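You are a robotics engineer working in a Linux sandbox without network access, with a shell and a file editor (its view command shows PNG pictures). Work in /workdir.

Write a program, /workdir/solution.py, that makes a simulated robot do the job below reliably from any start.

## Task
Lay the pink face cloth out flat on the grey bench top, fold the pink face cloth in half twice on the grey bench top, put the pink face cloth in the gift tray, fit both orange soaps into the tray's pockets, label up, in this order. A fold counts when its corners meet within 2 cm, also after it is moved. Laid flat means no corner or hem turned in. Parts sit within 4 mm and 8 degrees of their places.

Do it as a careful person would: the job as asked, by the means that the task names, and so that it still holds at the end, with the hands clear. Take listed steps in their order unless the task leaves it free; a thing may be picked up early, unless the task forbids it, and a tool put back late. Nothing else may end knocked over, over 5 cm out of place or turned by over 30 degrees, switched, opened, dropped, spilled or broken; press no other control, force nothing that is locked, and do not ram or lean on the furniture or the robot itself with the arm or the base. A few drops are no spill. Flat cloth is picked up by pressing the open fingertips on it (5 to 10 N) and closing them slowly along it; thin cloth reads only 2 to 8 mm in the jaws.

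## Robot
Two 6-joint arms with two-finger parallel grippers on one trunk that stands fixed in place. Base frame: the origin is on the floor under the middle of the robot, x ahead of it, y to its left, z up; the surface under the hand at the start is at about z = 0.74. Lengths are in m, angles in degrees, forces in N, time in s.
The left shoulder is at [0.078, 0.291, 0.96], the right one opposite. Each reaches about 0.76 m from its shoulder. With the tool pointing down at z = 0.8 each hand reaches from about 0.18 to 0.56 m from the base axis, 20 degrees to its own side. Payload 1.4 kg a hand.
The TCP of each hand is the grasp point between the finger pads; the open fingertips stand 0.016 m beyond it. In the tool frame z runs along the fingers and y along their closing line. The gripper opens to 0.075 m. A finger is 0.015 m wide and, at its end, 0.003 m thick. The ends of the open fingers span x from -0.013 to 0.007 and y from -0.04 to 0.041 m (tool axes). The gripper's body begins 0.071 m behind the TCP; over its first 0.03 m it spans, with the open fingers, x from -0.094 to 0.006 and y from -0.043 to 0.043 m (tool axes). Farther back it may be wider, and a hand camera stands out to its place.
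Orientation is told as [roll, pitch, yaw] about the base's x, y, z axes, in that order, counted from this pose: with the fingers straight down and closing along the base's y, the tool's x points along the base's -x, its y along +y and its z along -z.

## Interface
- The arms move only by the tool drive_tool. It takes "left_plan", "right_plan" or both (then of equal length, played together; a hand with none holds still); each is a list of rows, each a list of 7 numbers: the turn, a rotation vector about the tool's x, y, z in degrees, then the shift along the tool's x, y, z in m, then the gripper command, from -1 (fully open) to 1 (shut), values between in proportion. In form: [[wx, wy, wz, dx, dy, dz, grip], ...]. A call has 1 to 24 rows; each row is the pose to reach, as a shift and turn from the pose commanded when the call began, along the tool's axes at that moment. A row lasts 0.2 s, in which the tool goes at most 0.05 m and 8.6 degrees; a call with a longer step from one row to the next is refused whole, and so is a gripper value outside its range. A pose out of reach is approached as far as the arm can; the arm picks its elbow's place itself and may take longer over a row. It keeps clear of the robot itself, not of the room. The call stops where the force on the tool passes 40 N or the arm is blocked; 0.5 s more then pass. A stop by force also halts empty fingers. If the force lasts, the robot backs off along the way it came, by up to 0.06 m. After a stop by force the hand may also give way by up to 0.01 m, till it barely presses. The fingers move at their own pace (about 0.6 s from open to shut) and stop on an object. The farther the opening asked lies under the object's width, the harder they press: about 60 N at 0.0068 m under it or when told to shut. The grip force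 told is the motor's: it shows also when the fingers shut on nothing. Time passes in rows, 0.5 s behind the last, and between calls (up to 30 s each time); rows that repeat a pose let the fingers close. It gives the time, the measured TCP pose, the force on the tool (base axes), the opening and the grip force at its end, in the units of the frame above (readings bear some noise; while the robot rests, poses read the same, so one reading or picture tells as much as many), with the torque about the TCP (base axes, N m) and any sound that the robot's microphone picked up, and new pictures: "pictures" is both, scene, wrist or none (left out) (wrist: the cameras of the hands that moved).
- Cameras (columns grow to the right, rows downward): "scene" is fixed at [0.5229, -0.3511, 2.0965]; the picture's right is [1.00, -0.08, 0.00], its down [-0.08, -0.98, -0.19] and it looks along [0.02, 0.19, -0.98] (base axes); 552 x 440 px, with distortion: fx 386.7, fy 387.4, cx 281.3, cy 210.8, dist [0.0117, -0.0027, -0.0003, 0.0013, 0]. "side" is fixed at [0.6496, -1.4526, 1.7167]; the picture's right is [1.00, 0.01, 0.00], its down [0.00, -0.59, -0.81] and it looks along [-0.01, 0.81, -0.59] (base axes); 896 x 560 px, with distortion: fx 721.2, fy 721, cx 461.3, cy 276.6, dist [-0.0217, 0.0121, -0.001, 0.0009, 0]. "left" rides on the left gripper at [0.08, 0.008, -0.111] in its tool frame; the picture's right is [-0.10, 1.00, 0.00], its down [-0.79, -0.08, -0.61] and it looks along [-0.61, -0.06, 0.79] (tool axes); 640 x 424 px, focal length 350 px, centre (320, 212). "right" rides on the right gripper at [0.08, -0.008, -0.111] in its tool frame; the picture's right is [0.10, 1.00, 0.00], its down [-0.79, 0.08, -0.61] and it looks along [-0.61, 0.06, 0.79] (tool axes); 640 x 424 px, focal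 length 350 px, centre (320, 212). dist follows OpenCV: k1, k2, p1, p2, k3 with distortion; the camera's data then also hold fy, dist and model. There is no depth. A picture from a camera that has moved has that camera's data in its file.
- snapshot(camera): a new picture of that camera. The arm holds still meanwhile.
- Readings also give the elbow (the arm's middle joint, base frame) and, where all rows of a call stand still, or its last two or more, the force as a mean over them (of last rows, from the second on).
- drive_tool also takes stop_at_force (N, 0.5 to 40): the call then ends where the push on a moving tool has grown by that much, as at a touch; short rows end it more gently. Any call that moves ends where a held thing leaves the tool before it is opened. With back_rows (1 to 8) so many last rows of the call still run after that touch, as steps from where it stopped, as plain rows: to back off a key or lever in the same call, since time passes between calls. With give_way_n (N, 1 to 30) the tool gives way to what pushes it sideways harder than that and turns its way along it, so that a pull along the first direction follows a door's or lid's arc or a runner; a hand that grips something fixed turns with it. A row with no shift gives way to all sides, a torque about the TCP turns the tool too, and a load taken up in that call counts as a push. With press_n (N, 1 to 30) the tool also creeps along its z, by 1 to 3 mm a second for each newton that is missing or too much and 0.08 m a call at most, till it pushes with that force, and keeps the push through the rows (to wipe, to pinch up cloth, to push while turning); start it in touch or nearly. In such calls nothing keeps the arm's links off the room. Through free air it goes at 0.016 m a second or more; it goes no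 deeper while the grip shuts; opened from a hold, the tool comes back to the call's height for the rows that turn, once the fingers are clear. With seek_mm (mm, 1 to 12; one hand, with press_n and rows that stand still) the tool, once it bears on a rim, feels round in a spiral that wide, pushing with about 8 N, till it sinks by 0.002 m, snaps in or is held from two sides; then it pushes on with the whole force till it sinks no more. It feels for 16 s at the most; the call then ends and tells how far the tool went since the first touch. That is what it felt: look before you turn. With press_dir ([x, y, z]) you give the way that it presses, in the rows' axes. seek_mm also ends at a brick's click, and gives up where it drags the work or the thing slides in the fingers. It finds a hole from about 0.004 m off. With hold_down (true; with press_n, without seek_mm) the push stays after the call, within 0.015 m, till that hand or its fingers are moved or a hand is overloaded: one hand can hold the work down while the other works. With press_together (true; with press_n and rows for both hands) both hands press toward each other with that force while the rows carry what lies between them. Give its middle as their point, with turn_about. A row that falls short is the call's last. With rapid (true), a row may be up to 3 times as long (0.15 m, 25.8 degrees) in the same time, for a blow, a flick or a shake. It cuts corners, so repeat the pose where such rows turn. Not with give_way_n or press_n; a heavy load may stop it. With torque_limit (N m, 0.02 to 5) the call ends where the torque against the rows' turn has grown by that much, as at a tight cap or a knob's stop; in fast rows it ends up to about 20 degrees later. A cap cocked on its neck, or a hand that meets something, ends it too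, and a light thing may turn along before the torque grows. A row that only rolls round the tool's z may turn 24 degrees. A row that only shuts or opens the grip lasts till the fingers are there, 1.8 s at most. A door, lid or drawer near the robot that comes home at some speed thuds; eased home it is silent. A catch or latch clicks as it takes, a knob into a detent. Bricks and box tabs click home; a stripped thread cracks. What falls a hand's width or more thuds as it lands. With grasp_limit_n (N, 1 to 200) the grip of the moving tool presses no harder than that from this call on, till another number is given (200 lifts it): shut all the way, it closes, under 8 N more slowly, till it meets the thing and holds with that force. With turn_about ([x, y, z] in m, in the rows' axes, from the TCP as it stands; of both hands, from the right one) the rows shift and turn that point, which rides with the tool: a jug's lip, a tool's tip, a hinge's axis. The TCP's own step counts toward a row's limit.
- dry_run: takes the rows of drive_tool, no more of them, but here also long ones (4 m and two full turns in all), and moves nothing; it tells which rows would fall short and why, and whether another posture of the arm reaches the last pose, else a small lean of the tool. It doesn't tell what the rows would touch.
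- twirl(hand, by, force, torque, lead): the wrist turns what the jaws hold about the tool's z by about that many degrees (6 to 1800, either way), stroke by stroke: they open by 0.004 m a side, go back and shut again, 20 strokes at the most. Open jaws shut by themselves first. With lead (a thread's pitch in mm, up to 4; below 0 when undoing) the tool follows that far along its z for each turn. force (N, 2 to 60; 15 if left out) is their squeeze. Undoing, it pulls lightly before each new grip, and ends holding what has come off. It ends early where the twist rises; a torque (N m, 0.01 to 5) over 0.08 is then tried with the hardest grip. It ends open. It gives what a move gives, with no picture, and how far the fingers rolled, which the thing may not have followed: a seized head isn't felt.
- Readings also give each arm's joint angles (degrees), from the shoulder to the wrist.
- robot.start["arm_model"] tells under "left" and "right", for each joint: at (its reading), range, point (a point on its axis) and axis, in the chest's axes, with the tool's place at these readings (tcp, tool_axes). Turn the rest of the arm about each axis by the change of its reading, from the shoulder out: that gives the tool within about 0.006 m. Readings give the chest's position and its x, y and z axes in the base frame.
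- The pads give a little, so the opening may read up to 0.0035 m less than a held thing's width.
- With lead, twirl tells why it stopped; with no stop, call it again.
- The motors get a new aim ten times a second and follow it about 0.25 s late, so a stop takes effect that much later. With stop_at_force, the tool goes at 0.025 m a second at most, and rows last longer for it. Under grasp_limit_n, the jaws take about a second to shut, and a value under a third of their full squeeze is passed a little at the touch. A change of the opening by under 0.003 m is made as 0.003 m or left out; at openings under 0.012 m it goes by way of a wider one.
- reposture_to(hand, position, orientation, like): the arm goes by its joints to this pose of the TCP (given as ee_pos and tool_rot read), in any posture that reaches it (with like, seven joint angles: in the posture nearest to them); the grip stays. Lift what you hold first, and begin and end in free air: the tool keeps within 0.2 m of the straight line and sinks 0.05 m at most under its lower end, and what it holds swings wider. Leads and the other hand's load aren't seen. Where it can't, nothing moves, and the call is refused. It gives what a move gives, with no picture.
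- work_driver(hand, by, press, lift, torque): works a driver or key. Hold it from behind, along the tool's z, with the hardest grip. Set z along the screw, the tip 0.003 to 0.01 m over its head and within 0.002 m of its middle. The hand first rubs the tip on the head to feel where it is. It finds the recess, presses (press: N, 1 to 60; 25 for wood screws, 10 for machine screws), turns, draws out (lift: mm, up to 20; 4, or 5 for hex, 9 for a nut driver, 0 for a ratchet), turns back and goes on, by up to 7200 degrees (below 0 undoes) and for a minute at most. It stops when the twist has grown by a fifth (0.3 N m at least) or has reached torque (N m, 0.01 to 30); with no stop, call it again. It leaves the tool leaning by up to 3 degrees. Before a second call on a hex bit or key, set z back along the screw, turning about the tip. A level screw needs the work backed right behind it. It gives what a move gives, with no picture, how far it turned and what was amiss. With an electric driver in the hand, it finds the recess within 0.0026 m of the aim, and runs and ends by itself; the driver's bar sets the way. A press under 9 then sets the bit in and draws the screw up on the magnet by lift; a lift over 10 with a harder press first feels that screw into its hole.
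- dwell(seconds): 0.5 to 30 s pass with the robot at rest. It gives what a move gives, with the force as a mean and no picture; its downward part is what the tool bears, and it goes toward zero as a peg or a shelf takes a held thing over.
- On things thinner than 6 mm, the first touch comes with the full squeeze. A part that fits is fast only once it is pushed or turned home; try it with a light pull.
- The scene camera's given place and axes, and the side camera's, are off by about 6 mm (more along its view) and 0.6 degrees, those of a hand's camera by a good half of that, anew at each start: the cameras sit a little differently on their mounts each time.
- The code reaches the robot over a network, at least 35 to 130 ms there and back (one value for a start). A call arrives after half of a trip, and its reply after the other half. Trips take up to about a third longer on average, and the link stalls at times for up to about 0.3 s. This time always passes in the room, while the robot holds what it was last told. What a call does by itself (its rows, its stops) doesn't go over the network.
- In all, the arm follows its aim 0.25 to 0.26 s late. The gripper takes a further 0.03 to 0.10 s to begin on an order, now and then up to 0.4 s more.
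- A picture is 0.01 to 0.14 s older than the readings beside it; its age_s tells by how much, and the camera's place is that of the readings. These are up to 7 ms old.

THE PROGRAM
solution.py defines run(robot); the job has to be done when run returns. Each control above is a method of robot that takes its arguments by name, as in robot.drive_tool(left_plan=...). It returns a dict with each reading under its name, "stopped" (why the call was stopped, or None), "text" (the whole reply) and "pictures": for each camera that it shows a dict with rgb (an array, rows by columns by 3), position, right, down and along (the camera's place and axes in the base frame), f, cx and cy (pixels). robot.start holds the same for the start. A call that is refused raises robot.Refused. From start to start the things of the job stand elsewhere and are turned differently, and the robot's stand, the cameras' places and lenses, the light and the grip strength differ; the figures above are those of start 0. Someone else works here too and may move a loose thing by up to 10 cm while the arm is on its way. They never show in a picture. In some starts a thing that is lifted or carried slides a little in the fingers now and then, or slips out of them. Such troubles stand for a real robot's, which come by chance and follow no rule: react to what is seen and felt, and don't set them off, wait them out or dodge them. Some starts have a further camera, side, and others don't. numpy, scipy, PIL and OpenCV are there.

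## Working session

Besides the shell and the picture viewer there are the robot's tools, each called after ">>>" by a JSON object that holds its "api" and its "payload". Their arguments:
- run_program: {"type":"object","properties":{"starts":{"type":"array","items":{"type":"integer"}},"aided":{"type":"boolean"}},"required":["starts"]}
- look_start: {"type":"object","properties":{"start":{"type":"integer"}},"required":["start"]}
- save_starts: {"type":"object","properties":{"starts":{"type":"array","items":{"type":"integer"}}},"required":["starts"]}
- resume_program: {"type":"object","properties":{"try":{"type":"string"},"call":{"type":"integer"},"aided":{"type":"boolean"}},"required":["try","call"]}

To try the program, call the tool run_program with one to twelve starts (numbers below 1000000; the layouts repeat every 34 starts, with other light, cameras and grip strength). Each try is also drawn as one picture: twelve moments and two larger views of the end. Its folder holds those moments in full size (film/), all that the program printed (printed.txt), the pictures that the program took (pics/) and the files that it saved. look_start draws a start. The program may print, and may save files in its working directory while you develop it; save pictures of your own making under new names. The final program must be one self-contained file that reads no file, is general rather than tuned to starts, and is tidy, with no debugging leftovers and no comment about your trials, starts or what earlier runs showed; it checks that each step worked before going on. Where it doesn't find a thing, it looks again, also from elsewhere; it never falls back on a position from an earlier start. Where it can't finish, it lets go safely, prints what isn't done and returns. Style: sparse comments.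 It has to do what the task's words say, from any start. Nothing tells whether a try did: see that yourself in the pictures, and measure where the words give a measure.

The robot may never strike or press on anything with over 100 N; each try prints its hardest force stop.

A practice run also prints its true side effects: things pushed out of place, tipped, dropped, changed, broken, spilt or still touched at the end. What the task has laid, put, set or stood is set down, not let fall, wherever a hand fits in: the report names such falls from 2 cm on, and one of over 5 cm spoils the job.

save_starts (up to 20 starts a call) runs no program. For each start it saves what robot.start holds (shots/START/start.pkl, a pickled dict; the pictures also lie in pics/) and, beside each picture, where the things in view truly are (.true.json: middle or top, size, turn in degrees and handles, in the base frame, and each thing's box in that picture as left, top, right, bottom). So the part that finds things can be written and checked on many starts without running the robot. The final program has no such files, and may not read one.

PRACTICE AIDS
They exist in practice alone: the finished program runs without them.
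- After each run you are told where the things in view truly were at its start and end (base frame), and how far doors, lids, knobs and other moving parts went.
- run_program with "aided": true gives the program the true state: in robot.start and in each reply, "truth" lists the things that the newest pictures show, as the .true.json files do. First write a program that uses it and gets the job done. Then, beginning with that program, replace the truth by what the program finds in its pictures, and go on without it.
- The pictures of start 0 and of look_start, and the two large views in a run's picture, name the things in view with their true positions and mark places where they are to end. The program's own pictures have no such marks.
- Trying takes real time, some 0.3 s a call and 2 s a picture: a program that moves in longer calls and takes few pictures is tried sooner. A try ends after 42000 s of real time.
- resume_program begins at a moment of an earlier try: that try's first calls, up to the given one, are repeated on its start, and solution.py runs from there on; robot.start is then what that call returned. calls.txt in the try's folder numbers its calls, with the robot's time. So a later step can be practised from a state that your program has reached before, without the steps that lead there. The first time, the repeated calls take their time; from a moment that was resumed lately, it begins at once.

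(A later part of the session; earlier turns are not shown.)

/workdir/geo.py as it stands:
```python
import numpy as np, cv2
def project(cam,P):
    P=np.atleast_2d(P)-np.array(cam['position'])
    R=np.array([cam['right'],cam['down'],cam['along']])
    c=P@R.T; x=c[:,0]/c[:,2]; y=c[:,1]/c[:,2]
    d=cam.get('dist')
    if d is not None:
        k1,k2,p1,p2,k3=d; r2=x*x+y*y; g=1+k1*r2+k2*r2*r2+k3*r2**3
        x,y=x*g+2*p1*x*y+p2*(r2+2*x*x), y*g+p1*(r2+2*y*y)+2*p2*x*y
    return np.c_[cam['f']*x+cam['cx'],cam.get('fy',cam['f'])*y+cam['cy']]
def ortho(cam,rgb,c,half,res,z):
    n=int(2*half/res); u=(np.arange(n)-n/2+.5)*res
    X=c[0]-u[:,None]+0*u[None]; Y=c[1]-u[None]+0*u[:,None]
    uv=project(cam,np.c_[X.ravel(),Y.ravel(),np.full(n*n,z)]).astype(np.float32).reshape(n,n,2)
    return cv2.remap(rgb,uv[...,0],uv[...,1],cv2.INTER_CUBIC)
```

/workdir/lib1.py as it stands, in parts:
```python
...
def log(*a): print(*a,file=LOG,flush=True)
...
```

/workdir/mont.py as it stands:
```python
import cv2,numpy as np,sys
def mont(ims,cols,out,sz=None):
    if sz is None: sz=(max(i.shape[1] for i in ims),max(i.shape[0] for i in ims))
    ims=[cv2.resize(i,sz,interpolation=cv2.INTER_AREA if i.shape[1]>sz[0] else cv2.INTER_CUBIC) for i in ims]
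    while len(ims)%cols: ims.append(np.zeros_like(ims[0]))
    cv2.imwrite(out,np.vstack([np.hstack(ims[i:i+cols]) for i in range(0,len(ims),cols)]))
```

```bash
cd /workdir; python3 - <<'E'
import re,collections
def parse(l):
    if 'every row' in l: return '  ok  '
    m=re.search(r'row (\d)[\d, ]* \(row \d: (.*?); short by ([\d.]+)',l)
    k={'body':'B','other':'A'}; why=m.group(2); c='B' if 'body' in why else 'A' if 'other' in why else 'j'+why[6] if why.startswith('joint') else 'r'
    return (m.group(1),c,float(m.group(3)))
T=collections.defaultdict(list)
for l in open('runs/008_start0/log.txt'):
    a=l.split(); p=parse(l); T[(a[1],a[2])].append(p if isinstance(p,str) else f'{p[1]:>2s}{0.12+p[2]:.3f}'[:7].replace('0.','.') if p[0]=='3' else f' {p[1]:>2s}r{p[0]} ')
print('min x; yaw -135..135')
for k in T: print(f'{k[0]:6s}{k[1]:5s}',*T[k])
T=collections.defaultdict(list)
for l in open('runs/008_start1/log.txt'):
    a=l.split(); p=parse(l); T[(a[2],a[3])].append(p if isinstance(p,str) else f'{p[1]:>2s}{0.12+p[2]:.3f}'[:7].replace('0.','.') if p[0]=='3' else f' {p[1]:>2s}r{p[0]} ')
print('min x; yaw -90..90')
for k in T: print(f'{k[0]:6s}{k[1]:5s}',*T[k])
for n in (2,3):
  T=collections.defaultdict(list)
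  for l in open(f'runs/008_start{n}/log.txt'):
    a=l.split(); p=parse(l); T[(a[1],a[2],a[3])].append(p if isinstance(p,str) else f'{p[1]:>2s}{0.03+p[2]:.3f}'[:7].replace('0.','.') if p[0]=='3' else f' {p[1]:>2s}r{p[0]} ')
  print('sep; x tilt yl; yr=-90..90')
  for k in T: print(f'{k[0]:5s}{k[1]:3s}{k[2]:4s}',*T[k])
E
```

```text
min x; yaw -135..135
left  0.5    j6r1  j6.350  B.186   ok     ok     ok     ok  
left  0.4    j6r1   B.231  B.213  B.177  B.205  B.231  B.271
left  0.3    j6r1   B.231  B.213  B.206  B.211  B.231  j6r1 
left  0.2    B.273  B.231  B.213  B.195  B.211  B.231  j6r1 
left  0.1    B.273  B.231  B.213  B.171  B.211 j6.347  j6r1 
left  0.0    B.273  B.231  B.213  B.171  B.211  j6r1   j6r1 
left  -0.1   B.273  j4r1   j4r1   j4r1   B.216  j6r1   j6r1 
right -0.5    ok     ok     ok     ok    B.185 j6.347  j6r1 
right -0.4   B.271  B.231  B.205  B.183  B.213  B.231  j6r1 
right -0.3   j6r1   B.231  B.211  B.206  B.213  B.231  j6r1 
right -0.2   j6r1   B.231  B.211  B.195  B.213  B.231  B.273
right -0.1   j6r1  j6.350  B.211  B.171  B.213  B.231  B.273
right -0.0   j6r1   j6r1   B.211  B.171  B.213  B.231  B.273
right 0.1    j6r1   j6r1   B.216  j4r1   j4r1   j4r1   B.273
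min x; yaw -90..90
0.8   0.5   j6.348  B.185   ok     ok     ok  
0.8   0.3    B.228  B.213  B.217  B.212  B.228
0.8   0.1    B.228  B.213  B.171  B.212 j6.348
0.8   0.0    B.228  B.212  B.171  B.211  j6r1 
0.85  0.5   j6.349   ok     ok     ok     ok  
0.85  0.3    B.210  B.199  B.228  B.199  B.210
0.85  0.1    B.210  B.199  B.171  B.199 j6.349
0.85  0.0    B.210  B.199  B.171  B.199  j6r1 
0.9   0.5   j6.349   ok     ok     ok     ok  
0.9   0.3    B.193  B.164  B.214  B.162  B.194
0.9   0.1     ok     ok     ok     ok   j6.349
0.9   0.0     ok     ok     ok     ok    j6r1 
0.95  0.5   j6.348   ok     ok     ok     ok  
0.95  0.3    B.176  B.160  B.162  B.159  B.177
0.95  0.1     ok     ok     ok     ok   j6.348
0.95  0.0     ok    j4r2    ok     ok    j6r1 
sep; x tilt yl; yr=-90..90
0.3  0  -90  j6.378  A.162  A.196  A.225  A.225
0.3  0  -45  j6.378  A.133  A.168  A.195  A.207
0.3  0  0    j6.378  A.093  A.127  A.153  A.173
0.3  0  45   j6.378  r.060  r.098  r.123  A.144
0.3  0  90   j6.378  r.059  r.096  r.119  A.158
0.3  15 -90  j6.342  A.060  A.094  A.123  A.126
0.3  15 -45  j6.342  A.034  A.073  A.098  A.119
0.3  15 0    j6.342   ok    r.037  A.079  A.088
0.3  15 45   j6.342   ok    r.034  r.057  A.063
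0.3  15 90   j6.342   ok    r.034  r.063  A.097
0.3  30 -90  j6.319   ok     ok     ok    A.042
0.3  30 -45  j6.319   ok     ok     ok    A.033
0.3  30 0    j6.319   ok     ok     ok     ok  
0.3  30 45   j6.319   ok     ok     ok     ok  
0.3  30 90   j6.319   ok     ok     ok     ok  
sep; x tilt yl; yr=-90..90
0.48 0  -90  j6.282  r.230  r.282  r.293  r.263
0.48 0  -45  j6.282  r.228  r.283  r.292  r.263
0.48 0  0    j6.282  r.228  r.283  r.292  r.263
0.48 0  45   j6.282  r.228  r.283  r.292  r.263
0.48 0  90   j6.282  r.230  r.282  r.293  r.263
0.48 15 -90  j6.250  r.164  r.214  r.228  r.197
0.48 15 -45  j6.250  r.168  r.218  r.228  r.197
0.48 15 0    j6.250  r.168  r.218  r.228  r.197
0.48 15 45   j6.250  r.168  r.218  r.228  r.197
0.48 15 90   j6.250  r.164  r.214  r.228  r.197
0.48 30 -90  j6.237  r.106  r.151  r.157  r.129
0.48 30 -45  j6.237  r.107  r.157  r.166  r.129
0.48 30 0    j6.237  r.107  r.156  r.166  r.129
0.48 30 45   j6.237  r.107  r.157  r.166  r.129
0.48 30 90   j6.237  r.106  r.151  r.157  r.129
```

```bash
cd /workdir; for n in 8 4 7 22; do echo == $n; grep -h "LOOK hang\|LOOK laid\|LOOK fold\|left the tool" runs/007_start$n/log.txt | sed 's/ e=\[[^]]*\]//; s/ rot=\[[^]]*\]//'| cut -c1-200; done; python3 - <<'E'
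import cv2,glob
from mont import mont
ims=[]
for n in (8,4,21,7):
    for f in sorted(glob.glob(f'runs/007_start{n}/pics/*_side.png'))[1:3]:
        im=cv2.imread(f); cv2.putText(im,f"{n} {f[-12:-4]}",(5,40),0,1.2,(0,0,255),2); ims.append(im)
mont(ims,3,'v/m0.png',(640,400))
E
```

```text
== 8
LOOK hang # open=0.16 top=1.023 oc=[[0.525, 0.286, 0.771], [0.546, 0.269, 1.016], [0.545, 0.03, 1.002], [0.528, 0.027, 0.768]] sides=[0.027, 0.239, 0.017, 0.259]
LOOK laid2 # open=0.88 top=0.76 oc=[[0.46, 0.287, 0.743], [0.252, 0.268, 0.745], [0.27, 0.009, 0.75], [0.471, 0.02, 0.743]] sides=[0.209, 0.26, 0.201, 0.267]
LOOK hang # open=0.18 top=1.029 oc=[[0.563, 0.277, 0.776], [0.548, 0.262, 1.025], [0.547, 0.033, 1.009], [0.557, 0.015, 0.789]] sides=[0.021, 0.229, 0.021, 0.262]
LOOK laid0 # open=0.86 top=0.758 oc=[[0.463, 0.285, 0.743], [0.261, 0.284, 0.748], [0.257, 0.026, 0.751], [0.466, 0.017, 0.743]] sides=[0.202, 0.258, 0.209, 0.268]
== 4
LOOK hang # open=0.17 top=1.039 oc=[[0.55, 0.252, 0.78], [0.551, 0.266, 1.013], [0.533, 0.032, 1.011], [0.573, -0.002, 0.819]] sides=[0.014, 0.235, 0.052, 0.255]
LOOK laid1 # open=0.96 top=0.762 oc=[[0.455, 0.247, 0.743], [0.256, 0.275, 0.745], [0.25, 0.015, 0.745], [0.508, 0.008, 0.744]] sides=[0.201, 0.26, 0.258, 0.245]
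LOOK hang # open=0.16 top=1.054 oc=[[0.557, 0.233, 0.783], [0.54, 0.269, 1.013], [0.54, 0.031, 1.015], [0.588, -0.014, 0.839]] sides=[0.04, 0.238, 0.066, 0.249]
LOOK laid2 # open=1.0 top=0.748 oc=[[0.52, 0.269, 0.743], [0.259, 0.283, 0.747], [0.246, 0.022, 0.745], [0.509, 0.003, 0.744]] sides=[0.261, 0.261, 0.264, 0.266]
LOOK fold1 var0 # open=0.56 top=0.763 oc=[[0.533, 0.273, 0.743], [0.57, 0.264, 0.743], [0.551, 0.011, 0.743], [0.501, 0.006, 0.743]] sides=[0.038, 0.254, 0.05, 0.269]
== 7
   | ['stopped in row 4 (right hand): the held thing left the tool; the commanded pose is now the measured one']
pinch    t=31.4/249 l p=[0.3304 0.2564 0.758 ] F=[-0.87, 0.51, 9.86] w=0.014 ff=0.8 stopped in row 4 (right hand): the held thing left the tool; the commanded pose is now the measured one
pinch    t=31.4/249 r p=[0.3022 0.0392 0.7586] F=[0.63, 0.13, 9.93] w=0.0151 ff=1.1 stopped in row 4 (right hand): the held thing left the tool; the commanded pose is now the measured one
LOOK hang # open=0.12 top=1.056 oc=[[0.565, 0.212, 0.773], [0.547, 0.272, 1.002], [0.539, 0.028, 1.012], [0.638, 0.032, 0.844]] sides=[0.063, 0.244, 0.099, 0.194]
LOOK laid2 # open=0.94 top=0.762 oc=[[0.513, 0.25, 0.746], [0.254, 0.279, 0.745], [0.241, 0.017, 0.743], [0.484, -0.014, 0.743]] sides=[0.261, 0.262, 0.245, 0.266]
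LOOK hang # open=0.17 top=1.04 oc=[[0.581, 0.239, 0.774], [0.546, 0.268, 0.997], [0.546, 0.033, 1.002], [0.631, 0.014, 0.826]] sides=[0.045, 0.235, 0.087, 0.23]
LOOK laid0 # open=1.0 top=0.75 oc=[[0.512, 0.252, 0.745], [0.253, 0.285, 0.746], [0.224, 0.022, 0.747], [0.485, -0.014, 0.743]] sides=[0.261, 0.265, 0.263, 0.267]
LOOK fold1 var0 # open=1.0 top=0.75 oc=[[0.512, 0.252, 0.745], [0.253, 0.285, 0.746], [0.224, 0.022, 0.747], [0.485, -0.014, 0.743]] sides=[0.261, 0.265, 0.263, 0.267]
== 22
LOOK hang # open=0.16 top=1.062 oc=[[0.566, 0.213, 0.778], [0.545, 0.267, 1.013], [0.53, 0.028, 1.017], [0.611, 0.012, 0.858]] sides=[0.058, 0.239, 0.083, 0.206]
LOOK laid0 # open=0.99 top=0.756 oc=[[0.516, 0.251, 0.743], [0.252, 0.279, 0.747], [0.225, 0.018, 0.745], [0.48, -0.015, 0.743]] sides=[0.265, 0.262, 0.257, 0.268]
LOOK fold1 var3 # open=0.99 top=0.756 oc=[[0.516, 0.251, 0.743], [0.252, 0.279, 0.747], [0.225, 0.018, 0.745], [0.48, -0.015, 0.743]] sides=[0.265, 0.262, 0.257, 0.268]
```

View /workdir/v/m0.png

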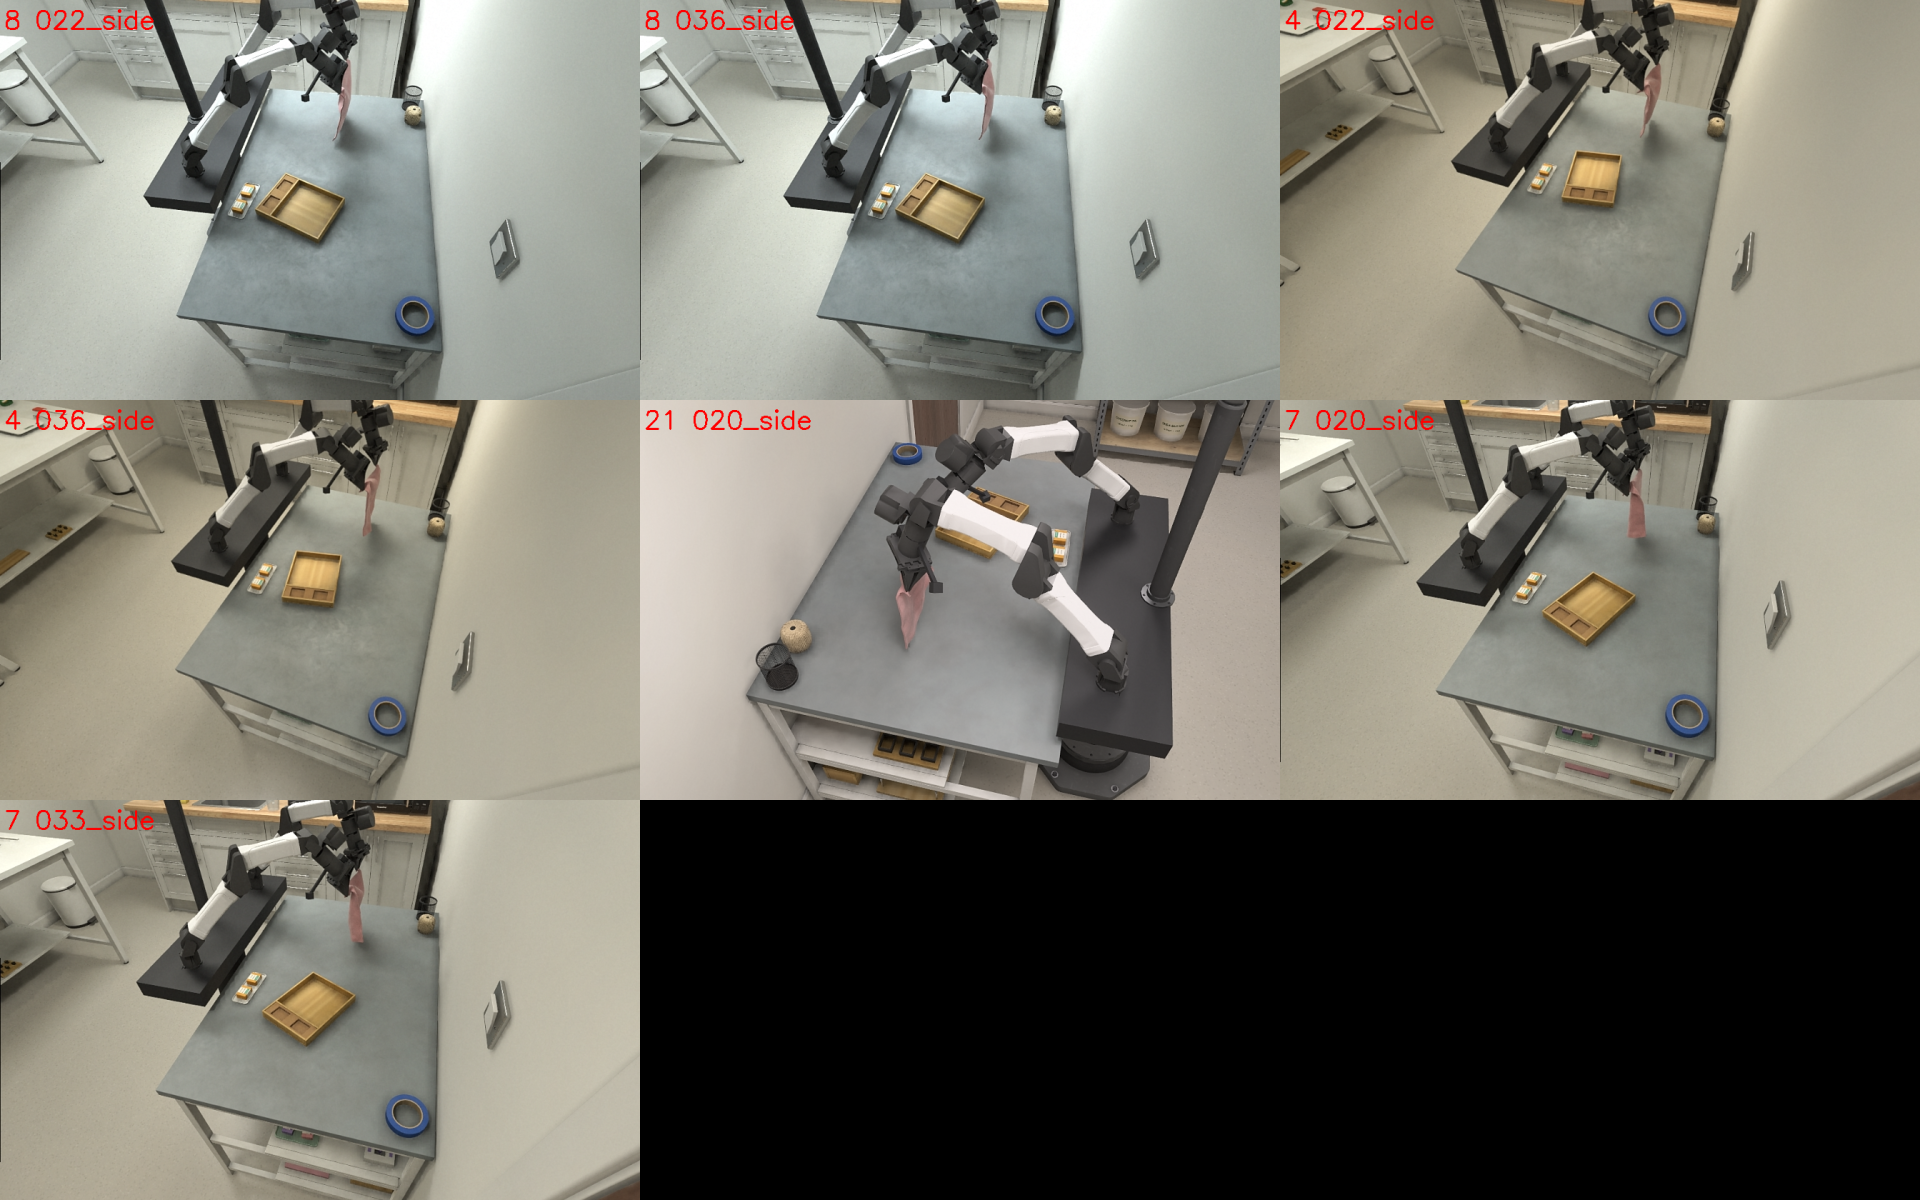

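```bash
cd /workdir; python3 - <<'E'
import json,cv2,numpy as np
from geo import *
from mont import mont
d=json.load(open('shots/0/pics/000_scene.true.json'))
for t in d['things']:
    if 'tray' in t['name'] or 'soap' in t['name']: print(t)
L=[]
for n in range(34):
  for c in ('right','left'):
    try: d=json.load(open(f'shots/{n}/pics/000_{c}.true.json'))
    except: continue
    for t in d['things']:
        if t['name']=='wooden gift tray':
            b=t['box']; L.append(((b[2]-b[0])*(b[3]-b[1]),n,c))
L.sort(reverse=True); print(L[:9])
ims=[cv2.imread(f'shots/{n}/pics/000_{c}.png') for a,n,c in L[:6]]
mont(ims,3,'v/m0.png')
E
```

```text
{'name': 'gift tray', 'top': [0.548, -0.199, 0.745], 'size': [0.194, 0.194], 'yaw': 151.0}
{'name': 'wooden gift tray', 'centre': [0.521, -0.184, 0.756], 'size': [0.268, 0.206, 0.032], 'yaw': 151.0, 'tilt': 0, 'foot_top_z': [0.74, 0.772], 'box': [232, 199, 327, 285]}
{'name': 'lemongrass guest soap', 'centre': [0.28, -0.236, 0.754], 'size': [0.052, 0.04, 0.02], 'yaw': -98.0, 'tilt': 0, 'foot_top_z': [0.744, 0.764], 'box': [204, 254, 218, 270]}
{'name': 'lemongrass guest soap', 'centre': [0.269, -0.313, 0.754], 'size': [0.052, 0.04, 0.02], 'yaw': -98.0, 'tilt': 0, 'foot_top_z': [0.744, 0.764], 'box': [202, 277, 216, 294]}
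{'name': 'white soap tray', 'centre': [0.275, -0.274, 0.744], 'size': [0.17, 0.066, 0.008], 'yaw': -98.0, 'tilt': 0, 'foot_top_z': [0.74, 0.748], 'box': [199, 248, 222, 300]}
[(84688, 27, 'right'), (82945, 15, 'right'), (81435, 21, 'right'), (80884, 3, 'right'), (78250, 22, 'right'), (77490, 32, 'right'), (75504, 26, 'right'), (66254, 12, 'right'), (65280, 6, 'right')]
```

View /workdir/v/m0.png

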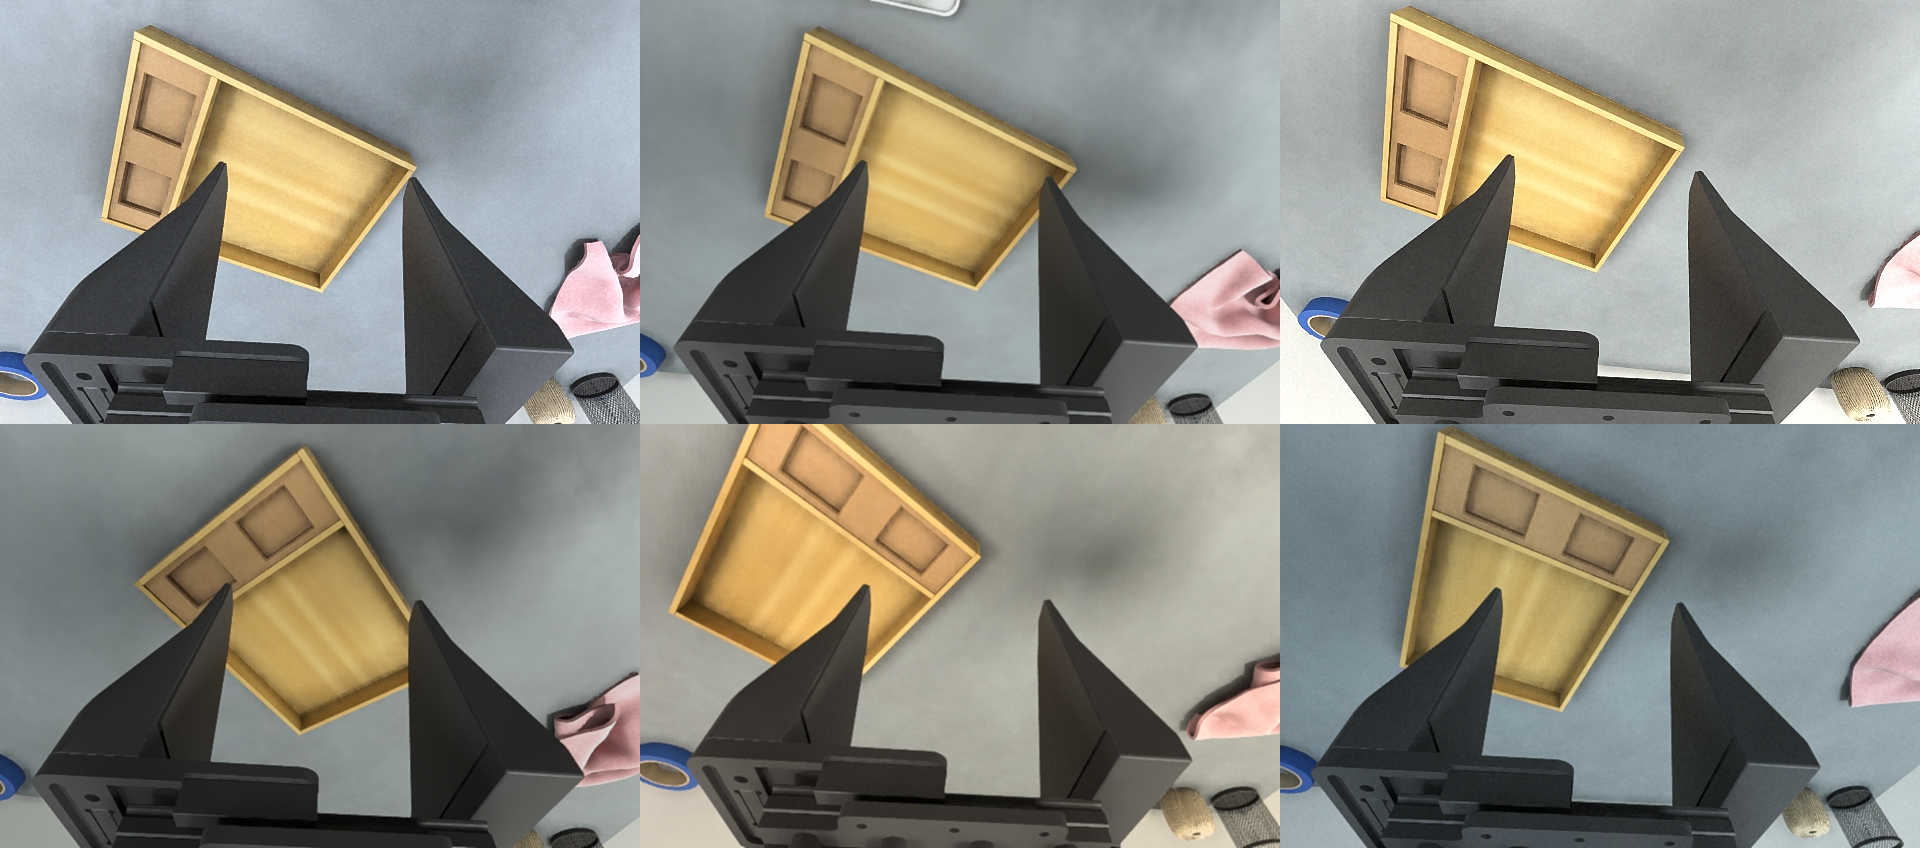

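```bash
cd /workdir; cat > cs.py <<'E'
import json,pickle,cv2,numpy as np,math
from geo import *
np.set_printoptions(precision=2,suppress=True,linewidth=200)
def samp(cam,P):
    uv=project(cam,np.array(P)).round().astype(int); H,W=cam['rgb'].shape[:2]
    k=(uv[:,0]>=0)&(uv[:,0]<W)&(uv[:,1]>=0)&(uv[:,1]<H); uv=uv[k]
    return cam['rgb'][uv[:,1],uv[:,0]].astype(float)
def ab(c): 
    c=np.median(c,0)+4; return np.array([math.log(c[0]/c[1]),math.log(c[2]/c[1])]),c[1]
g=np.array([(x,y,0) for x in np.linspace(-1,1,7) for y in np.linspace(-1,1,7)])
for n in range(34):
    st=pickle.load(open(f'shots/{n}/start.pkl','rb')); T={t['name']:t for t in json.load(open(f'shots/{n}/pics/000_scene.true.json'))['things']}
    cam=st['pictures']['scene']
    try:
        b,gb=ab(samp(cam,np.array(T['grey bench top']['top'])+g*0.3)); c,gc=ab(samp(cam,np.array(T['pink face cloth']['centre'])+g*0.04)); w,gw=ab(samp(cam,np.array(T['gift tray']['top'])+g*0.05))
    except KeyError as e: print(n,e); continue
    s=''
    for h in ('left','right'):
        im=st['pictures'][h]['rgb'][:150].reshape(-1,3).astype(float); x,gx=ab(im); s+=f' {h[0]} {x} {gx:.0f}'
    print(n,'bench',b,int(gb),'cloth',c-b,int(gc),'wood',w-b,int(gw),s)
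E
python3 cs.py
```

```text
0 bench [-0.01 -0.07] 143 cloth [0.31 0.02] 147 wood [ 0.22 -0.42] 168  l [ 0.   -0.04] 166 r [ 0.01 -0.06] 159
1 bench [-0.07  0.01] 143 cloth [0.34 0.02] 131 wood [ 0.24 -0.44] 150  l [-0.06  0.02] 183 r [-0.06  0.03] 162
2 bench [-0.02 -0.07] 143 cloth [0.28 0.01] 154 wood [ 0.23 -0.43] 169  l [-0.05 -0.04] 166 r [-0.01 -0.09] 156
3 bench [-0.03 -0.04] 136 cloth [0.31 0.02] 153 wood [ 0.24 -0.41] 161  l [-0.02 -0.04] 170 r [-0.02 -0.03] 129
4 bench [-0.09 -0.03] 143 cloth [0.28 0.  ] 143 wood [ 0.21 -0.44] 159  l [ 0.01 -0.08] 162 r [ 0.01 -0.13] 135
5 bench [ 0.06 -0.04] 146 cloth [0.28 0.01] 156 wood [ 0.21 -0.44] 177  l [-0.06  0.05] 162 r [-0.07  0.04] 185
6 bench [-0.04 -0.08] 138 cloth [0.3  0.02] 136 wood [ 0.22 -0.37] 171  l [-0.02 -0.07] 168 r [ 0.04 -0.13] 168
7 bench [-0.03 -0.02] 151 cloth [0.28 0.02] 148 wood [ 0.21 -0.4 ] 183  l [-0.12  0.01] 226 r [-0.01 -0.03] 168
8 bench [-0.05 -0.01] 173 cloth [0.25 0.01] 185 wood [ 0.18 -0.47] 188  l [-0.05 -0.01] 171 r [-0.03 -0.02] 140
9 bench [ 0.   -0.11] 130 cloth [0.29 0.06] 156 wood [ 0.22 -0.39] 153  l [ 0.01 -0.03] 162 r [ 0.04 -0.11] 182
10 bench [-0.05 -0.03] 129 cloth [0.31 0.02] 136 wood [ 0.22 -0.41] 159  l [-0.03 -0.01] 155 r [-0.04 -0.03] 151
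11 bench [-0.03 -0.01] 129 cloth [0.29 0.01] 143 wood [ 0.22 -0.42] 152  l [-0.05  0.02] 165 r [-0.05  0.  ] 159
12 bench [ 0.   -0.01] 146 cloth [0.31 0.01] 151 wood [ 0.22 -0.44] 165  l [-0.04  0.02] 219 r [ 0.03 -0.1 ] 151
13 bench [-0.07 -0.01] 139 cloth [0.32 0.  ] 149 wood [ 0.24 -0.47] 161  l [ 0.01 -0.04] 169 r [-0.05 -0.01] 178
14 bench [-0.03  0.  ] 148 cloth [0.32 0.02] 143 wood [ 0.22 -0.37] 182  l [ 0.03 -0.07] 171 r [ 0.07 -0.07] 174
15 bench [-0.03 -0.02] 156 cloth [0.31 0.01] 156 wood [ 0.22 -0.42] 179  l [-0.04 -0.01] 166 r [-0.03 -0.03] 155
16 bench [-0.01 -0.02] 141 cloth [0.3  0.02] 151 wood [ 0.22 -0.42] 165  l [-0.03  0.01] 180 r [-0.04  0.01] 174
17 bench [-0.02 -0.01] 154 cloth [ 0.28 -0.01] 152 wood [ 0.21 -0.44] 177  l [-0.02  0.01] 177 r [ 0.01 -0.04] 184
18 bench [-0.11  0.05] 117 cloth [0.31 0.01] 124 wood [ 0.22 -0.42] 137  l [-0.04  0.01] 166 r [ 0.07 -0.08] 131
19 bench [-0.03 -0.07] 150 cloth [0.31 0.02] 149 wood [ 0.21 -0.38] 177  l [-0.01 -0.08] 164 r [ 0.   -0.08] 159
20 bench [-0.04 -0.01] 158 cloth [0.28 0.01] 171 wood [ 0.23 -0.46] 178  l [-0.07 -0.02] 185 r [-0.06  0.  ] 186
21 bench [-0.01 -0.03] 153 cloth [0.29 0.01] 160 wood [ 0.2  -0.35] 188  l [-0.04  0.01] 202 r [-0.02 -0.04] 182
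22 bench [-0.07 -0.03] 156 cloth [ 0.3 -0. ] 177 wood [ 0.21 -0.32] 180  l [-0.06 -0.03] 178 r [ 0.03 -0.17] 169
23 bench [ 0.07 -0.09] 128 cloth [0.22 0.02] 155 wood [ 0.18 -0.55] 152  l [-0.02 -0.05] 197 r [ 0.03 -0.05] 176
24 bench [ 0.   -0.03] 113 cloth [ 0.32 -0.01] 104 wood [ 0.2  -0.41] 135  l [-0.03  0.  ] 146 r [-0.07  0.01] 141
25 bench [ 0.   -0.08] 140 cloth [0.31 0.02] 146 wood [ 0.24 -0.5 ] 152  l [-0.06 -0.03] 149 r [-0.03 -0.07] 178
26 bench [-0.02 -0.05] 125 cloth [0.3  0.02] 140 wood [ 0.2  -0.35] 150  l [-0.03 -0.04] 174 r [-0.05 -0.04] 157
27 bench [-0.05  0.03] 171 cloth [0.28 0.01] 166 wood [ 0.21 -0.32] 210  l [-0.06  0.06] 160 r [-0.04  0.01] 173
28 bench [-0.05 -0.05] 153 cloth [0.3  0.03] 157 wood [ 0.23 -0.4 ] 168  l [-0.03  0.  ] 158 r [-0.04 -0.01] 191
29 bench [-0.03 -0.02] 88 cloth [0.31 0.01] 107 wood [ 0.26 -0.55] 101  l [-0.07  0.02] 154 r [-0.09  0.01] 134
30 bench [-0.04 -0.07] 141 cloth [0.3  0.02] 139 wood [ 0.2 -0.4] 173  l [-0.09 -0.01] 171 r [-0.03 -0.02] 167
31 bench [-0.03 -0.05] 133 cloth [0.3  0.02] 132 wood [ 0.23 -0.48] 149  l [-0.04 -0.03] 100 r [-0.01 -0.04] 149
32 bench [-0.09  0.01] 118 cloth [0.33 0.03] 121 wood [ 0.23 -0.44] 131  l [-0.07  0.02] 159 r [-0.1  -0.01] 140
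33 bench [ 0.03 -0.08] 155 cloth [0.3  0.02] 161 wood [ 0.2  -0.41] 168  l [-0.   -0.06] 223 r [-0.03 -0.02] 193
```

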